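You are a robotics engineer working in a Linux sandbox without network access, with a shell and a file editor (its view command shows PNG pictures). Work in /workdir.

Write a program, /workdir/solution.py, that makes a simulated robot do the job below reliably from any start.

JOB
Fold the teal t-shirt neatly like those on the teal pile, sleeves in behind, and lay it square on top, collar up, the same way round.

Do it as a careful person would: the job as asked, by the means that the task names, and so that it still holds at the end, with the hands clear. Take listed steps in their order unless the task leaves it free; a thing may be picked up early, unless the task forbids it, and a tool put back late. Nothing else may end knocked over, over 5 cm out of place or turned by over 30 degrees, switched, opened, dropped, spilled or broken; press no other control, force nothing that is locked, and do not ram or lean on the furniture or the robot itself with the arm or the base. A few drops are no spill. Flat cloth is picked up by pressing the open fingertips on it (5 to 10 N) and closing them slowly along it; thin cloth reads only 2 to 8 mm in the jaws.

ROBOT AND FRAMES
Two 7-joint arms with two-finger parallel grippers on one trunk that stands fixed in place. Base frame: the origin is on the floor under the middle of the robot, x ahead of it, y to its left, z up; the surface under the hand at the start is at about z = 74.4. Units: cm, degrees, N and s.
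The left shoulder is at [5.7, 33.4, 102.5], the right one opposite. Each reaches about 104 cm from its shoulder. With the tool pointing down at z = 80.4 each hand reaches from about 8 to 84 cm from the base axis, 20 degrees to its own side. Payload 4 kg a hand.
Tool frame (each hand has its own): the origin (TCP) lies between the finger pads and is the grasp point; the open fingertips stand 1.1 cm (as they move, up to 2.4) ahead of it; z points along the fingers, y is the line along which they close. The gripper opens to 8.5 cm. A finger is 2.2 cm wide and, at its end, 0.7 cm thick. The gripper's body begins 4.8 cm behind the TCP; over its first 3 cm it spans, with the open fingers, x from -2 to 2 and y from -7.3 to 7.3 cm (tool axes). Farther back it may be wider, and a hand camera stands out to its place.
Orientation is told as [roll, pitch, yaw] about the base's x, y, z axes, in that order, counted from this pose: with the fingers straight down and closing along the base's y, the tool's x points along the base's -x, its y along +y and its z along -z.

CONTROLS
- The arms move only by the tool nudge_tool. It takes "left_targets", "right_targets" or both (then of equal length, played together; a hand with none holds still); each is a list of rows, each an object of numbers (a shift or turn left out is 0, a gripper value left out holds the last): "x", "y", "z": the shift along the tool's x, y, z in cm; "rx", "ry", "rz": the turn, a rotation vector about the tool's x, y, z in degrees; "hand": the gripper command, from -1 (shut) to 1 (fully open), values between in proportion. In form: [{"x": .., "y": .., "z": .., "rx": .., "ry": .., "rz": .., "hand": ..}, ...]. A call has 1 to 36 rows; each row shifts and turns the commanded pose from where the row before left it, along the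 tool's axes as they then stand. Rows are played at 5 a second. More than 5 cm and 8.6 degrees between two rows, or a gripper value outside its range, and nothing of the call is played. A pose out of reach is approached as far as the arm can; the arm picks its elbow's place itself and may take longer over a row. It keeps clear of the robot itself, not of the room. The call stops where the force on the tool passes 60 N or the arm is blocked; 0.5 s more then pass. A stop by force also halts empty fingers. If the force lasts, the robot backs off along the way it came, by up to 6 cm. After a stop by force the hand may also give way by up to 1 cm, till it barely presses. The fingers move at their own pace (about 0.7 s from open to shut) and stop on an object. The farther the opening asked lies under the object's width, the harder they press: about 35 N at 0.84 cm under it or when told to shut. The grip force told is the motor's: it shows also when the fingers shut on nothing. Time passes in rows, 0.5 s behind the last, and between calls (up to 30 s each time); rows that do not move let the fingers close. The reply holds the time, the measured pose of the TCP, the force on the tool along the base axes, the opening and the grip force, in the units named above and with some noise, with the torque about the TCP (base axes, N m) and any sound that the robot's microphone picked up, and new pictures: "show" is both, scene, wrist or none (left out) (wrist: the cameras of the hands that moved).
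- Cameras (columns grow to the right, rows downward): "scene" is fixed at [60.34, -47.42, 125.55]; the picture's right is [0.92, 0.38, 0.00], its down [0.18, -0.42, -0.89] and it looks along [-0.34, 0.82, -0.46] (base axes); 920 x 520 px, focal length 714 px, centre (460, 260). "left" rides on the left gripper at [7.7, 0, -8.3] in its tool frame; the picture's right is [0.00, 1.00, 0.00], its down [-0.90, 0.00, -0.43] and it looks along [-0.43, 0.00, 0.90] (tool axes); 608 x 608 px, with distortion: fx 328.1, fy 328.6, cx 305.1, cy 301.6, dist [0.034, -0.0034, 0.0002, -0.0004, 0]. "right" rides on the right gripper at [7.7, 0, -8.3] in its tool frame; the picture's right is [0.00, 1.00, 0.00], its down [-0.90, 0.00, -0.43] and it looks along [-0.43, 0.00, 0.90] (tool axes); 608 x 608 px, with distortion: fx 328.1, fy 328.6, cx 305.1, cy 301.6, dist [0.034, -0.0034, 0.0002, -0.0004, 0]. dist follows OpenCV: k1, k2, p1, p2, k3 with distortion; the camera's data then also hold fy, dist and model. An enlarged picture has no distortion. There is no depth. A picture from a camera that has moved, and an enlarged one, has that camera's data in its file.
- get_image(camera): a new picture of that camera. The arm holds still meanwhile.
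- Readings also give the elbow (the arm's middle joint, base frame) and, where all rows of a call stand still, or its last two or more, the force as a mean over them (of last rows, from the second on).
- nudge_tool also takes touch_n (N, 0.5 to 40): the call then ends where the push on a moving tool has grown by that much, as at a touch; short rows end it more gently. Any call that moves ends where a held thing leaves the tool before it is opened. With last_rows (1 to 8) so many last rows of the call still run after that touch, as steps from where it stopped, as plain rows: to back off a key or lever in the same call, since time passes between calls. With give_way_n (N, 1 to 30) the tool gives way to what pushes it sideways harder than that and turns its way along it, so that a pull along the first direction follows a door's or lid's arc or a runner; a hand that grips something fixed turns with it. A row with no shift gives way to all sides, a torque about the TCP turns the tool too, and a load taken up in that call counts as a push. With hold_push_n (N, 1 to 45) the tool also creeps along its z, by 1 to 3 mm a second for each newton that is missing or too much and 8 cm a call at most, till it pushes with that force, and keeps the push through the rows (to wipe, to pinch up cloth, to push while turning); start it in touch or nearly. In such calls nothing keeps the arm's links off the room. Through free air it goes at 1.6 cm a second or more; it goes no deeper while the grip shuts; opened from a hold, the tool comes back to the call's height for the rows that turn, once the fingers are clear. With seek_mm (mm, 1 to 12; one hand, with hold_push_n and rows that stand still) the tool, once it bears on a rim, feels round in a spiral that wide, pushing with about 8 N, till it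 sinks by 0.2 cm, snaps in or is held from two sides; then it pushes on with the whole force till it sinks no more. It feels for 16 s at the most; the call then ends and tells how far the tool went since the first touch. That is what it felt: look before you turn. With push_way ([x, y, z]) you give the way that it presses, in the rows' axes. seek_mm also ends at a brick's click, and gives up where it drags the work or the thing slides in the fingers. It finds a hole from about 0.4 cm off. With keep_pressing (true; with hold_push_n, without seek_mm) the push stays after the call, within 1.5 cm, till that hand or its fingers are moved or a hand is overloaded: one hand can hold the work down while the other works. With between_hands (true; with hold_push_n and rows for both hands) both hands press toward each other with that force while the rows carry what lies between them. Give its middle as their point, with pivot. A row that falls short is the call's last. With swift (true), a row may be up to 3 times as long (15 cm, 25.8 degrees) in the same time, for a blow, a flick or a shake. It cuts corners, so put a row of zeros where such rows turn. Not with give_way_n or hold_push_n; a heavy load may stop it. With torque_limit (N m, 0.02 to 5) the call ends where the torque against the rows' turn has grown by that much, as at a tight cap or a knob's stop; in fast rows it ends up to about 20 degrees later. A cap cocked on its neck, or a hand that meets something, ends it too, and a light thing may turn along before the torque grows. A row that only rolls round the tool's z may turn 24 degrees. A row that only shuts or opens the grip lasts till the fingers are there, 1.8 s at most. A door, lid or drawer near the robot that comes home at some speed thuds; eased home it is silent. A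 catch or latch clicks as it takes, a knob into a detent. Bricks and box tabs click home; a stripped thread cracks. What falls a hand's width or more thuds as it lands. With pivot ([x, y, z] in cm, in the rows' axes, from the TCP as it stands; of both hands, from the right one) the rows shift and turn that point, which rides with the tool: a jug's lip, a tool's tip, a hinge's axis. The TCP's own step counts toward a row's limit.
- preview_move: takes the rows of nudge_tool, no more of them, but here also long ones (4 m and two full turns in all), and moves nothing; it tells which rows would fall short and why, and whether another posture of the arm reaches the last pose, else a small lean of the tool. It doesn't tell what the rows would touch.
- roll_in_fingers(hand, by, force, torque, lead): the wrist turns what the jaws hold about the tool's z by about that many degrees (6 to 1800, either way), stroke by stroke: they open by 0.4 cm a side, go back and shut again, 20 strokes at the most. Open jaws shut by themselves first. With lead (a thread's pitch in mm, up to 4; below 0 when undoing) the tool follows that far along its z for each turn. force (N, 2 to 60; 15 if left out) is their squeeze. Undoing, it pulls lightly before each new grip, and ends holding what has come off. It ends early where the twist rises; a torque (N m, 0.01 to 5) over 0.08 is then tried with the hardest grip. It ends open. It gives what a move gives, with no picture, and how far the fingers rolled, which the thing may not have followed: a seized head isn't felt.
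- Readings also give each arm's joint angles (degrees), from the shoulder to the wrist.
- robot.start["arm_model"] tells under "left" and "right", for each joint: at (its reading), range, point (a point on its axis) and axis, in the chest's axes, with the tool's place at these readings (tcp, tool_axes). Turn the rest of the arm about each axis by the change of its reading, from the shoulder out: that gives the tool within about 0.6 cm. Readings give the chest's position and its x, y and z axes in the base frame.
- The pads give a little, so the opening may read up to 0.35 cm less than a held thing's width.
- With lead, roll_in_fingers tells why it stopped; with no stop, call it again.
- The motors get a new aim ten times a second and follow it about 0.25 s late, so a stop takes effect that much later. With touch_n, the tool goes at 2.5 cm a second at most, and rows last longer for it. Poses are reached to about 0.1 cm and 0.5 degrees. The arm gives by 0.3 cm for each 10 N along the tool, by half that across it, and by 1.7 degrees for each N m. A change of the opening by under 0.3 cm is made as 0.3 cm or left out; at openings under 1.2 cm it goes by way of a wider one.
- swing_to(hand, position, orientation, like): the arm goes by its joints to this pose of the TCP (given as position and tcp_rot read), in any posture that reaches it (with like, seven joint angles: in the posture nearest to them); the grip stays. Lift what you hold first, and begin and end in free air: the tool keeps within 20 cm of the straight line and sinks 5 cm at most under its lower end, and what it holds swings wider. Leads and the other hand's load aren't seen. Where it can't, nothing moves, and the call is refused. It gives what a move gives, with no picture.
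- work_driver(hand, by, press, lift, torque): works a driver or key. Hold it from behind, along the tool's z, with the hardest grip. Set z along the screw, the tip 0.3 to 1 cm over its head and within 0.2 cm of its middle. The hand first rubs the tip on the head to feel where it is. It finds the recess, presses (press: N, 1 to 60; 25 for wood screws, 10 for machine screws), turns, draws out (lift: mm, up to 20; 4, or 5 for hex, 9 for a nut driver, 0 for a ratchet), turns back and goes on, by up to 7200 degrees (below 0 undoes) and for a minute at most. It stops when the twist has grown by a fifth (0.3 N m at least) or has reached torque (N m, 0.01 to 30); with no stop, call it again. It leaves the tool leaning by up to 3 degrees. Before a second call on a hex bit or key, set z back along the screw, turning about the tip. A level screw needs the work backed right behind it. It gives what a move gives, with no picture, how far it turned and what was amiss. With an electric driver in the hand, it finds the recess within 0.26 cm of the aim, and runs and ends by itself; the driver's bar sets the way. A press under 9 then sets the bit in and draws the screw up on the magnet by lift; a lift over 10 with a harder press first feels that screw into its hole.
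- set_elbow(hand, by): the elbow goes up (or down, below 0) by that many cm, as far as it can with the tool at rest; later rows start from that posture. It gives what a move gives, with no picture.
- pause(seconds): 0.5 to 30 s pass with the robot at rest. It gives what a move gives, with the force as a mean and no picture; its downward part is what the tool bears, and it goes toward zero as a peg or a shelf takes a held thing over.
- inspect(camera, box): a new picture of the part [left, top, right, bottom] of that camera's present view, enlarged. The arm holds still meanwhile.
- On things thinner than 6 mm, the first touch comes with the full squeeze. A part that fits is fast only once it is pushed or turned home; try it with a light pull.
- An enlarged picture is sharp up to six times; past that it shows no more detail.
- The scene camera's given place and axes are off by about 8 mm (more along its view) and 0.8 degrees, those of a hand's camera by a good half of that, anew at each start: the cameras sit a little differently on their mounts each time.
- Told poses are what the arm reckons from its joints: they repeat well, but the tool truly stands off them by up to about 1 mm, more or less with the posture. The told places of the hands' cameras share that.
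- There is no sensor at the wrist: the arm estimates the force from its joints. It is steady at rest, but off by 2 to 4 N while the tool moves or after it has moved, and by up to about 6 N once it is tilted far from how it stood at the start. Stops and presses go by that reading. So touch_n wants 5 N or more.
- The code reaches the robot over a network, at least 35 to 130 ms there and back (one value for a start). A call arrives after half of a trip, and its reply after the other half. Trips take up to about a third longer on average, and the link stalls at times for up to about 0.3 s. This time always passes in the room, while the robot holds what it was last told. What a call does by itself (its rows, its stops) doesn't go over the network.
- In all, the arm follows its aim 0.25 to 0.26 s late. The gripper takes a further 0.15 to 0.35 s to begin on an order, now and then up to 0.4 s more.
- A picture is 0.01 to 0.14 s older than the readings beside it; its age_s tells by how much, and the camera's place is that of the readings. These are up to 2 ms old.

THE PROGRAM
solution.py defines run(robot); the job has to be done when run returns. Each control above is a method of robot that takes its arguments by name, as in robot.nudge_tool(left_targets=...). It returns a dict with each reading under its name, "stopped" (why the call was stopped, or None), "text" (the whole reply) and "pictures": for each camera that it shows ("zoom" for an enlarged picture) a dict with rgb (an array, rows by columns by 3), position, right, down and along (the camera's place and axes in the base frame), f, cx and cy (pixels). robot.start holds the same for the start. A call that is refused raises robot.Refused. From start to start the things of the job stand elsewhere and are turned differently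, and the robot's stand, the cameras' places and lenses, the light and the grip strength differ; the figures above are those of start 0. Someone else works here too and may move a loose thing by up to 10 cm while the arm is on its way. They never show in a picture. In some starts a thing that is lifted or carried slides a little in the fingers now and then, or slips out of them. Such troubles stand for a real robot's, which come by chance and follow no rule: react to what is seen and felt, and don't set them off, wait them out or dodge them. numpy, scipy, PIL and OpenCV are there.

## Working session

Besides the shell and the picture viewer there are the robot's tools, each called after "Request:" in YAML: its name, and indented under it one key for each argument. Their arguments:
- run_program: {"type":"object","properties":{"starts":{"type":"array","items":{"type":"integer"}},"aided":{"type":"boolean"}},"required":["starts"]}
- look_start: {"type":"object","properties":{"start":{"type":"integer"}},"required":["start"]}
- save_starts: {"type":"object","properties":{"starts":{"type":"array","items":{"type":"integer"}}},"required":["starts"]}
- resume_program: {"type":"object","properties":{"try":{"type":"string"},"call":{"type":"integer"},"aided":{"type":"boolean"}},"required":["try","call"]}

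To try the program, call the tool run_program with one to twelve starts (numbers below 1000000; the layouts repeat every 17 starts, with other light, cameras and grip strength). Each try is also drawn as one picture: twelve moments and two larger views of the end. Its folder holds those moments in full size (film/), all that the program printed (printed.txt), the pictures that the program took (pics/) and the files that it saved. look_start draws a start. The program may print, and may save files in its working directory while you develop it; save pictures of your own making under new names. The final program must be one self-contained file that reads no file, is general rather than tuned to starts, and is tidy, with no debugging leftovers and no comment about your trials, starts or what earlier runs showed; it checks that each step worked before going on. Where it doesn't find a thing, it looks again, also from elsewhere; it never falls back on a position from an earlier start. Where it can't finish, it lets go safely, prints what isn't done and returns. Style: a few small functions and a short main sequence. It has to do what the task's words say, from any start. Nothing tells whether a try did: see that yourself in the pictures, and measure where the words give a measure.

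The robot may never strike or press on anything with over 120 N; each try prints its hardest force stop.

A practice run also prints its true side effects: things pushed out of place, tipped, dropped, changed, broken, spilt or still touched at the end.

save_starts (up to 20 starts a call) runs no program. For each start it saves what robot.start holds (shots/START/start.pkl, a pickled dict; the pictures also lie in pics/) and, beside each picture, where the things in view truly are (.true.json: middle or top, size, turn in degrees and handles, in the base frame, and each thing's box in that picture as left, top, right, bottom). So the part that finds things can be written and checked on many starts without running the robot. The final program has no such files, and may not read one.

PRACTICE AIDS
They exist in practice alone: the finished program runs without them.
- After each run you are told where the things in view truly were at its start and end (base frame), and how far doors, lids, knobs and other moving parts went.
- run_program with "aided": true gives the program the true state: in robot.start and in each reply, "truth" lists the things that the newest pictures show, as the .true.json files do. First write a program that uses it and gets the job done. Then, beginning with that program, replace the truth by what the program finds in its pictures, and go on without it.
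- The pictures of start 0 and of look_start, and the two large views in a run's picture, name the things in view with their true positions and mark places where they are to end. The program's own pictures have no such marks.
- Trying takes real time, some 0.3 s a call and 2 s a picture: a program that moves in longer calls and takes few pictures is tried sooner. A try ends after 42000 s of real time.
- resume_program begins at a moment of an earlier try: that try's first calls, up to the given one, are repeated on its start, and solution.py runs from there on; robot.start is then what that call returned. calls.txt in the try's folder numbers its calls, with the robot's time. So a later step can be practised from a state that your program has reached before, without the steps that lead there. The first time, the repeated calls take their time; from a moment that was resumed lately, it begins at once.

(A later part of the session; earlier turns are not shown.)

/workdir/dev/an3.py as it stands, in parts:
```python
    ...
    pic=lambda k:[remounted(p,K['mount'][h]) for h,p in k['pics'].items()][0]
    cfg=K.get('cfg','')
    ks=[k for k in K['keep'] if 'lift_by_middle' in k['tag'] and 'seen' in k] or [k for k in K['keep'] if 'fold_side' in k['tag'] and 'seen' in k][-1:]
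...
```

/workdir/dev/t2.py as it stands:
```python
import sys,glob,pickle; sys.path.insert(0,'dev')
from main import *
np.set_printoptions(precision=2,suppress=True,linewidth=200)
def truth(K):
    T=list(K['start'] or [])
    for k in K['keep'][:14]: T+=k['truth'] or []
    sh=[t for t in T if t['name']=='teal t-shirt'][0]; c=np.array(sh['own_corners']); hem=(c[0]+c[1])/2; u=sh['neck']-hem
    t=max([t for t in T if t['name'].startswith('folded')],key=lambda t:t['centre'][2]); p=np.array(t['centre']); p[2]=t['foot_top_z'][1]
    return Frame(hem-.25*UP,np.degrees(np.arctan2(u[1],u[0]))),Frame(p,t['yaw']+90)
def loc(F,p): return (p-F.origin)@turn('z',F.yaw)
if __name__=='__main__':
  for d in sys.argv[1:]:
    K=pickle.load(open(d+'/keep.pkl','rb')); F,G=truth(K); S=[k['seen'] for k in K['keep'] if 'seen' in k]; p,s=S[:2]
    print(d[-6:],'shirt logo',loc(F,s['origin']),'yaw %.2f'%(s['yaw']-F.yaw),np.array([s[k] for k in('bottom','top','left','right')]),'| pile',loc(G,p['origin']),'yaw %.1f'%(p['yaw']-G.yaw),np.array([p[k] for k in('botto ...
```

Request:
run_program:
  starts: [510002,510003,510004,510006,510007,510008,510009,510010,510011,510013,510015,510016]

```text
start 510002: the program ran to its end; ended at 167 s after 96 calls; force stops 0; side effects: none; picture: runs/015_start510002/film.png
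truly, at the start (base frame, cm): teal t-shirt middle [51.3, 14.0, 74.4], its own corners (two of the hem, then the upper outer ends) [[29.0, 26.1, 74.4], [33.1, -3.7, 74.5], [64.5, -7.4, 74.5], [58.2, 38.2, 74.5]], the middle of its top edge [69.2, 16.5, 74.4], 100% lying open; folded teal t-shirt middle [39.8, -28.4, 79.3], turned -74.0 degrees; folded teal t-shirt middle [39.8, -28.7, 77.2], turned -73.0 degrees; folded teal t-shirt middle [40.2, -28.0, 75.2], turned -75.0 degrees
truly, at the end (base frame, cm): teal t-shirt middle [39.1, -29.0, 81.8], its own corners (two of the hem, then the upper outer ends) [[45.2, -22.1, 81.3], [45.9, -30.0, 82.1], [43.6, -26.4, 82.1], [41.2, -26.1, 80.8]], the middle of its top edge [49.0, -26.4, 80.5], 29% lying open; folded teal t-shirt middle [39.8, -28.4, 79.3], turned -74.0 degrees; folded teal t-shirt middle [40.2, -28.0, 75.2], turned -75.0 degrees; folded teal t-shirt middle [39.8, -28.7, 77.2], turned -73.0 degrees
TROUBLE t=85 the shirt has been moved
The shirt lies folded on the pile.

start 510003: the program ran to its end; ended at 142 s after 85 calls; force stops 0; side effects: none; picture: runs/015_start510003/film.png
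truly, at the start (base frame, cm): teal t-shirt middle [52.8, 5.6, 74.7], its own corners (two of the hem, then the upper outer ends) [[32.6, 21.1, 74.7], [32.0, -9.0, 74.8], [62.4, -17.6, 74.8], [63.4, 28.4, 74.8]], the middle of its top edge [70.8, 5.2, 74.7], 100% lying open; folded teal t-shirt middle [38.7, -40.7, 79.6], turned -96.0 degrees; folded teal t-shirt middle [38.6, -41.4, 77.5], turned -95.0 degrees; folded teal t-shirt middle [39.1, -40.9, 75.5], turned -97.0 degrees
truly, at the end (base frame, cm): teal t-shirt middle [37.8, -40.9, 82.2], its own corners (two of the hem, then the upper outer ends) [[45.2, -38.5, 82.3], [44.4, -44.7, 82.4], [43.2, -40.4, 82.8], [42.1, -41.2, 81.6]], the middle of its top edge [47.7, -41.9, 80.8], 28% lying open; folded teal t-shirt middle [38.7, -40.7, 79.6], turned -96.0 degrees; folded teal t-shirt middle [39.1, -40.9, 75.5], turned -97.0 degrees; folded teal t-shirt middle [38.6, -41.4, 77.5], turned -95.0 degrees
The shirt lies folded on the pile.

start 510004: the program ran to its end; ended at 153 s after 85 calls; force stops 0; side effects: none; picture: runs/015_start510004/film.png
truly, at the start (base frame, cm): teal t-shirt middle [51.9, -9.6, 74.1], its own corners (two of the hem, then the upper outer ends) [[30.7, 4.4, 74.1], [32.2, -25.7, 74.2], [63.2, -32.1, 74.2], [60.8, 13.9, 74.2]], the middle of its top edge [69.9, -8.7, 74.1], 100% lying open; folded teal t-shirt middle [44.7, -51.6, 79.0], turned -116.0 degrees; folded teal t-shirt middle [44.0, -52.2, 76.9], turned -114.0 degrees; folded teal t-shirt middle [44.8, -51.8, 74.9], turned -117.0 degrees
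truly, at the end (base frame, cm): teal t-shirt middle [43.7, -51.3, 81.5], its own corners (two of the hem, then the upper outer ends) [[53.9, -48.6, 80.8], [48.8, -57.6, 81.8], [47.9, -52.7, 81.5], [47.5, -50.8, 80.5]], the middle of its top edge [52.8, -55.8, 80.2], 30% lying open; folded teal t-shirt middle [44.7, -51.5, 79.0], turned -116.0 degrees; folded teal t-shirt middle [44.8, -51.8, 74.9], turned -117.0 degrees; folded teal t-shirt middle [44.0, -52.2, 76.9], turned -114.0 degrees
The shirt lies folded on the pile.

start 510006: the program ran to its end; ended at 141 s after 85 calls; force stops 0; side effects: none; picture: runs/015_start510006/film.png
truly, at the start (base frame, cm): teal t-shirt middle [53.7, 4.9, 73.7], its own corners (two of the hem, then the upper outer ends) [[35.9, 23.0, 73.6], [31.1, -6.7, 73.7], [60.0, -19.5, 73.7], [67.3, 26.0, 73.7]], the middle of its top edge [71.5, 2.0, 73.6], 100% lying open; folded teal t-shirt middle [44.8, -43.7, 78.5], turned -84.0 degrees; folded teal t-shirt middle [44.7, -44.0, 76.5], turned -83.0 degrees; folded teal t-shirt middle [45.2, -43.4, 74.4], turned -85.0 degrees
truly, at the end (base frame, cm): teal t-shirt middle [44.0, -43.8, 81.0], its own corners (two of the hem, then the upper outer ends) [[51.2, -38.7, 80.9], [51.5, -47.3, 81.5], [49.2, -43.8, 82.2], [47.9, -43.4, 80.2]], the middle of its top edge [54.1, -43.6, 79.7], 30% lying open; folded teal t-shirt middle [44.8, -43.7, 78.5], turned -84.0 degrees; folded teal t-shirt middle [44.7, -44.0, 76.5], turned -83.0 degrees; folded teal t-shirt middle [45.2, -43.4, 74.4], turned -85.0 degrees
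The shirt lies folded on the pile.

start 510007: the program ran to its end; ended at 149 s after 85 calls; force stops 0; side effects: none; picture: runs/015_start510007/film.png
truly, at the start (base frame, cm): teal t-shirt middle [51.3, 8.4, 74.5], its own corners (two of the hem, then the upper outer ends) [[31.0, 23.7, 74.5], [30.6, -6.4, 74.5], [61.1, -14.8, 74.6], [61.7, 31.3, 74.6]], the middle of its top edge [69.3, 8.1, 74.5], 100% lying open; folded teal t-shirt middle [43.4, -35.9, 79.4], turned -127.0 degrees; folded teal t-shirt middle [42.3, -36.1, 77.3], turned -126.0 degrees; folded teal t-shirt middle [43.1, -35.8, 75.3], turned -129.0 degrees
truly, at the end (base frame, cm): teal t-shirt middle [42.7, -35.6, 81.9], its own corners (two of the hem, then the upper outer ends) [[49.8, -36.9, 82.7], [45.1, -41.9, 81.5], [45.5, -39.2, 81.9], [47.2, -37.1, 81.2]], the middle of its top edge [50.3, -41.7, 80.5], 29% lying open; folded teal t-shirt middle [43.4, -35.8, 79.4], turned -127.0 degrees; folded teal t-shirt middle [42.3, -36.1, 77.3], turned -126.0 degrees; folded teal t-shirt middle [43.1, -35.8, 75.3], turned -129.0 degrees
The shirt lies folded on the pile.

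start 510008: the program ran to its end; ended at 135 s after 85 calls; force stops 0; side effects: none; picture: runs/015_start510008/film.png
truly, at the start (base frame, cm): teal t-shirt middle [51.9, 2.6, 74.6], its own corners (two of the hem, then the upper outer ends) [[27.5, 9.8, 74.6], [37.7, -18.5, 74.6], [69.2, -15.6, 74.7], [53.5, 27.7, 74.7]], the middle of its top edge [68.8, 8.8, 74.5], 100% lying open; folded teal t-shirt middle [59.0, -36.4, 79.5], turned -82.0 degrees; folded teal t-shirt middle [59.1, -37.1, 77.4], turned -81.0 degrees; folded teal t-shirt middle [59.6, -36.4, 75.4], turned -83.0 degrees
truly, at the end (base frame, cm): teal t-shirt middle [58.4, -37.0, 81.7], its own corners (two of the hem, then the upper outer ends) [[66.0, -31.5, 81.5], [67.9, -42.9, 81.2], [62.6, -34.0, 82.2], [62.5, -37.8, 81.2]], the middle of its top edge [68.5, -34.8, 80.6], 30% lying open; folded teal t-shirt middle [59.0, -36.4, 79.5], turned -82.0 degrees; folded teal t-shirt middle [59.6, -36.4, 75.4], turned -83.0 degrees; folded teal t-shirt middle [59.1, -37.1, 77.4], turned -81.0 degrees
The shirt lies folded on the pile.

start 510009: the program ran to its end; ended at 147 s after 85 calls; force stops 0; side effects: none; picture: runs/015_start510009/film.png
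truly, at the start (base frame, cm): teal t-shirt middle [50.6, 12.6, 74.1], its own corners (two of the hem, then the upper outer ends) [[29.7, 27.1, 74.0], [30.4, -3.0, 74.1], [61.2, -10.2, 74.1], [60.1, 35.8, 74.1]], the middle of its top edge [68.6, 13.0, 74.0], 100% lying open; folded teal t-shirt middle [49.1, -27.7, 78.9], turned -68.0 degrees; folded teal t-shirt middle [49.1, -28.0, 76.9], turned -67.0 degrees; folded teal t-shirt middle [49.4, -27.2, 74.8], turned -70.0 degrees
truly, at the end (base frame, cm): teal t-shirt middle [48.6, -28.1, 81.4], its own corners (two of the hem, then the upper outer ends) [[53.8, -19.2, 80.8], [54.7, -28.4, 82.0], [53.4, -25.1, 82.5], [52.8, -26.7, 81.3]], the middle of its top edge [57.9, -25.0, 80.1], 30% lying open; folded teal t-shirt middle [49.1, -27.7, 78.9], turned -68.0 degrees; folded teal t-shirt middle [49.4, -27.2, 74.8], turned -70.0 degrees; folded teal t-shirt middle [49.1, -28.0, 76.9], turned -67.0 degrees
The shirt lies folded on the pile.

start 510010: the program ran to its end; ended at 140 s after 85 calls; force stops 0; side effects: none; picture: runs/015_start510010/film.png
truly, at the start (base frame, cm): teal t-shirt middle [54.5, -9.5, 73.8], its own corners (two of the hem, then the upper outer ends) [[31.0, 0.2, 73.8], [38.2, -29.0, 73.8], [69.8, -29.4, 73.9], [58.8, 15.3, 73.9]], the middle of its top edge [72.0, -5.2, 73.8], 100% lying open; folded teal t-shirt middle [54.7, -44.6, 78.7], turned -84.0 degrees; folded teal t-shirt middle [54.7, -45.0, 76.6], turned -83.0 degrees; folded teal t-shirt middle [55.2, -44.3, 74.6], turned -86.0 degrees
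truly, at the end (base frame, cm): teal t-shirt middle [54.4, -44.7, 81.0], its own corners (two of the hem, then the upper outer ends) [[61.4, -40.3, 81.0], [61.9, -49.3, 80.4], [59.7, -44.3, 81.4], [61.0, -43.4, 80.9]], the middle of its top edge [64.5, -43.5, 79.7], 30% lying open; folded teal t-shirt middle [54.7, -44.6, 78.7], turned -84.0 degrees; folded teal t-shirt middle [55.2, -44.3, 74.6], turned -86.0 degrees; folded teal t-shirt middle [54.7, -45.0, 76.6], turned -83.0 degrees
The shirt lies folded on the pile.

start 510011: the program ran to its end; ended at 166 s after 108 calls; force stops 0; side effects: none; picture: runs/015_start510011/film.png
truly, at the start (base frame, cm): teal t-shirt middle [45.2, -3.7, 73.3], its own corners (two of the hem, then the upper outer ends) [[24.7, 11.3, 73.2], [24.7, -18.8, 73.3], [55.3, -26.7, 73.3], [55.2, 19.4, 73.3]], the middle of its top edge [63.2, -3.6, 73.2], 100% lying open; folded teal t-shirt middle [36.8, -37.5, 78.1], turned -88.0 degrees; folded teal t-shirt middle [36.8, -37.9, 76.1], turned -87.0 degrees; folded teal t-shirt middle [37.3, -37.3, 74.0], turned -89.0 degrees
truly, at the end (base frame, cm): teal t-shirt middle [36.4, -38.0, 80.5], its own corners (two of the hem, then the upper outer ends) [[43.4, -25.8, 78.4], [42.5, -41.0, 80.1], [41.8, -38.7, 81.5], [41.1, -36.9, 80.0]], the middle of its top edge [46.6, -38.8, 79.3], 32% lying open; folded teal t-shirt middle [36.8, -37.5, 78.1], turned -88.0 degrees; folded teal t-shirt middle [37.3, -37.3, 74.0], turned -89.0 degrees; folded teal t-shirt middle [36.8, -37.9, 76.1], turned -87.0 degrees
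TROUBLE t=65 the shirt has been moved
TROUBLE t=144 it does not match the pile
TROUBLE t=152 it does not match the pile
TROUBLE t=158 it does not match the pile
Not done: have it lie neat and square (it does not match the pile).

start 510013: the program ran to its end; ended at 134 s after 85 calls; force stops 0; side effects: none; picture: runs/015_start510013/film.png
truly, at the start (base frame, cm): teal t-shirt middle [50.8, 16.8, 73.6], its own corners (two of the hem, then the upper outer ends) [[26.8, 25.1, 73.5], [35.8, -3.7, 73.6], [67.3, -2.2, 73.6], [53.6, 41.8, 73.6]], the middle of its top edge [68.1, 22.2, 73.5], 100% lying open; folded teal t-shirt middle [48.1, -23.4, 78.4], turned -111.0 degrees; folded teal t-shirt middle [47.4, -24.1, 76.3], turned -110.0 degrees; folded teal t-shirt middle [48.1, -23.7, 74.3], turned -112.0 degrees
truly, at the end (base frame, cm): teal t-shirt middle [47.2, -23.1, 80.8], its own corners (two of the hem, then the upper outer ends) [[56.6, -21.3, 79.7], [52.5, -28.6, 80.6], [52.2, -24.5, 81.9], [50.3, -24.8, 80.0]], the middle of its top edge [56.6, -27.2, 79.6], 30% lying open; folded teal t-shirt middle [48.1, -23.4, 78.4], turned -111.0 degrees; folded teal t-shirt middle [48.1, -23.7, 74.3], turned -112.0 degrees; folded teal t-shirt middle [47.4, -24.1, 76.3], turned -110.0 degrees
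The shirt lies folded on the pile.

start 510015: the program ran to its end; ended at 134 s after 85 calls; force stops 0; side effects: none; picture: runs/015_start510015/film.png
truly, at the start (base frame, cm): teal t-shirt middle [49.5, 11.9, 74.4], its own corners (two of the hem, then the upper outer ends) [[31.6, 29.9, 74.4], [26.9, 0.2, 74.5], [55.9, -12.4, 74.5], [63.0, 33.1, 74.5]], the middle of its top edge [67.3, 9.2, 74.4], 100% lying open; folded teal t-shirt middle [42.2, -28.0, 79.3], turned -103.0 degrees; folded teal t-shirt middle [41.9, -28.7, 77.2], turned -102.0 degrees; folded teal t-shirt middle [42.5, -28.2, 75.2], turned -105.0 degrees
truly, at the end (base frame, cm): teal t-shirt middle [41.5, -27.8, 81.8], its own corners (two of the hem, then the upper outer ends) [[48.7, -23.8, 82.0], [47.7, -33.5, 81.4], [46.8, -28.3, 82.4], [45.6, -26.9, 80.8]], the middle of its top edge [51.2, -30.7, 80.5], 30% lying open; folded teal t-shirt middle [42.2, -28.0, 79.3], turned -103.0 degrees; folded teal t-shirt middle [42.5, -28.2, 75.2], turned -105.0 degrees; folded teal t-shirt middle [41.9, -28.7, 77.2], turned -102.0 degrees
The shirt lies folded on the pile.

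start 510016: the program ran to its end; ended at 141 s after 85 calls; force stops 0; side effects: none; picture: runs/015_start510016/film.png
truly, at the start (base frame, cm): teal t-shirt middle [53.3, -6.3, 73.5], its own corners (two of the hem, then the upper outer ends) [[29.3, 2.2, 73.5], [38.1, -26.6, 73.5], [69.7, -25.4, 73.6], [56.3, 18.7, 73.6]], the middle of its top edge [70.6, -1.1, 73.5], 100% lying open; folded teal t-shirt middle [44.2, -49.6, 78.4], turned -70.0 degrees
truly, at the end (base frame, cm): teal t-shirt middle [44.0, -50.1, 80.8], its own corners (two of the hem, then the upper outer ends) [[47.5, -44.0, 82.0], [52.5, -53.2, 80.8], [48.5, -47.8, 81.3], [48.3, -48.5, 80.4]], the middle of its top edge [53.5, -46.7, 79.5], 31% lying open; folded teal t-shirt middle [44.2, -49.6, 78.4], turned -70.0 degrees; folded teal t-shirt middle [44.5, -49.1, 74.3], turned -71.0 degrees; folded teal t-shirt middle [44.2, -50.0, 76.3], turned -69.0 degrees
The shirt lies folded on the pile.
```

```bash
cd /workdir; python3 - <<'E'
s=open('dev/an3.py').read()
s=s.replace("K.get('cfg','')","K.get('cfg') or []")
open('dev/an3.py','w').write(s)
E
python3 dev/an3.py pics/m.png 3 runs/015*; for s in 02 11; do grep "SEEN left\|TROUBLE\|pinch" runs/015_start5100$s/log.txt | sed 's/\[[^]]*\] \[[^]]*\] F/F/g' | cut -c1-150 | head -11; done
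```

```text
510002  strip 18.6 18.4 17.8 17.5 17.5 off 0.2 | a -9.9..10.3 v -9.6..8.8 w 18.5 17.9 17.8 17.7 fill 0.91 logo [ 0.1 -0.5] yaw -0.1 w0.68 w0.75
510003  strip 17.3 17.4 16.9 16.6 16.6 off -0.2 | a -10.0..10.1 v -8.9..8.5 w 17.1 17.1 16.9 17.1 fill 0.91 logo [0.2 0. ] yaw 0.4 w0.64 w0.81
510004  strip 17.9 18.6 18.4 18.0 17.9 off 0.5 | a -10.3..10.2 v -9.9..9.5 w 18.5 18.5 18.7 18.6 fill 0.92 logo [-0.1 -0.6] yaw 3.7 w0.73 w0.77
510006  strip 17.3 17.7 17.5 17.3 16.9 off 0.2 | a -10.1..10.1 v -9.3..9.4 w 18.1 17.9 17.9 18.5 fill 0.91 logo [ 0.1 -0.4] yaw 1.3 w0.63 w0.63
510007  strip 17.3 17.5 17.4 16.8 16.8 off -0.0 | a -9.7..10.1 v -9.0..8.9 w 17.2 17.8 17.8 17.6 fill 0.92 logo [ 0.3 -0. ] yaw 1.3 w0.67 w0.67
510008  strip 17.4 17.4 17.4 17.2 17.3 off -0.3 | a -10.2..10.8 v -10.1..9.0 w 17.7 17.6 18.0 19.0 fill 0.89 logo [-0.2 -0.3] yaw 2.4 w0.68 w0.72
510009  strip 18.5 18.4 18.1 17.9 18.0 off 0.5 | a -9.8..10.1 v -9.3..9.4 w 18.1 18.0 18.4 18.6 fill 0.92 logo [ 0.4 -0.8] yaw 0.4 w0.69 w0.69
510010  strip 17.3 17.5 17.3 16.9 17.1 off 0.1 | a -9.7..10.3 v -9.2..10.0 w 17.4 17.4 18.7 19.0 fill 0.89 logo [ 0.5 -0. ] yaw 2.5 w0.64 w0.71
510011  strip 19.8 18.7 18.0 17.5 17.4 off 0.2 | a -9.7..10.4 v -9.8..10.6 w 18.4 18.3 19.4 20.1 fill 0.87 logo [ 0.7 -1.4] yaw 1.8 w0.64 w0.76
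510013  strip 17.5 17.7 17.5 17.1 16.9 off 0.3 | a -10.0..10.2 v -9.2..9.7 w 17.6 17.8 17.9 18.3 fill 0.90 logo [ 0.1 -0.5] yaw 2.8 w0.64 w0.68
510015  strip 17.4 17.5 17.4 17.2 17.4 off 0.3 | a -10.1..10.4 v -9.1..9.5 w 17.9 18.0 18.2 18.6 fill 0.91 logo [ 0.4 -0.3] yaw 0.7 w0.65 w0.68
510016  strip 18.4 18.3 18.0 17.6 17.7 off 0.5 | a -9.5..10.4 v -9.9..9.5 w 18.2 17.9 18.5 19.4 fill 0.89 logo [ 0.6 -0.4] yaw 0.7 w0.73 w0.73
   SEEN left [59.   15.05 74.63] yaw 7.8 u -28.6..11.5 L [12.3 15.2 15.2 23.5 17.1] R [-15.1 -15.1 -15.1 -23.5 -17.1]
<lambda>>fold_side>take>pinch            t=59.5 l F[-1.0, -1.3, 7.3] w0.40 g7 | r F[0.9, 0.6, 7.7] w0.40 g21 | 
   SEEN left [58.34 18.64 75.43] yaw 7.4 u -28.2..11.0 L [8.6 8.4 8.2 8.1 8.2] R [-14.4 -14.4 -14.5 -22.5 -17. ]
   SEEN left [58.34 18.64 75.43] yaw 7.3 u -28.2..11.0 L [8.5 8.4 8.3 8.2 8.3] R [-14.3 -14.3 -14.4 -22.3 -16.8]
TROUBLE the shirt has been moved time_s: 85.2
   SEEN left [58.33 18.64 75.43] yaw 7.3 u -28.2..11.0 L [8.6 8.4 8.3 8.2 8.3] R [-14.3 -14.3 -14.3 -22.3 -16.7]
<lambda>>fold_side>take>pinch            t=109.6 l F[-0.4, -1.7, 7.4] w0.44 g5 | r F[-0.5, 0.0, 7.0] w0.40 g21 | 
   SEEN left [58.96 14.5  75.43] yaw 6.7 u -28.4..10.7 L [10.1 10.   9.4  9.3  9.6] R [-9.  -9.  -8.9 -8.6 -8.3]
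   SEEN left [58.96 14.56 75.43] yaw 6.7 u -28.4..10.8 L [10.   9.8  9.3  9.2  9.4] R [-9.  -9.  -9.  -8.7 -8.4]
lay_on_pile>lift_by_middle>take>pinch    t=139.9 l F[-0.9, -3.6, 8.1] w0.72 g14 | r F[-2.2, 1.2, 7.6] w0.88 g14 | 
   SEEN left [53.02 -3.59 73.42] yaw 0.1 u -28.5..11.5 L [13.3 15.  15.  23.5 17. ] R [-15.1 -15.1 -15.1 -23.5 -17.3]
<lambda>>fold_side>take>pinch            t=40.5 l F[-0.5, 0.2, 7.4] w0.40 g21 | r F[-0.2, -1.0, 8.6] w0.36 g21 | 
   SEEN left [52.94  0.34 74.22] yaw 0.4 u -28.2..10.8 L [8.5 8.4 8.2 8.1 8.1] R [-14.3 -14.4 -14.3 -22.6 -16.7]
   SEEN left [52.97  0.34 74.22] yaw 0.3 u -28.2..10.8 L [8.5 8.2 8.2 8.1 8.1] R [-14.3 -14.3 -14.3 -22.5 -16.5]
TROUBLE the shirt has been moved time_s: 64.8
   SEEN left [52.95  0.33 74.22] yaw 0.3 u -28.2..10.9 L [8.5 8.2 8.1 8.1 8.1] R [-14.4 -14.4 -14.3 -22.5 -16.9]
<lambda>>fold_side>take>pinch            t=90.1 l F[-1.6, 0.8, 7.3] w0.44 g6 | r F[-1.3, 1.5, 7.8] w0.40 g21 | 
   SEEN left [52.89 -3.65 74.22] yaw -0.4 u -28.2..10.8 L [10.7  9.9  9.6  9.3  9.5] R [-9.4 -9.1 -8.9 -8.5 -8.2]
   SEEN left [52.89 -3.57 74.22] yaw -0.3 u -28.2..10.8 L [10.7  9.8  9.3  9.1  9.4] R [-9.4 -9.2 -9.1 -8.6 -8.3]
lay_on_pile>lift_by_middle>take>pinch    t=123.2 l F[-0.3, -0.3, 7.4] w0.72 g10 | r F[-0.9, -0.7, 8.3] w0.84 g11 | 
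TROUBLE it does not match the pile time_s: 144.5
```

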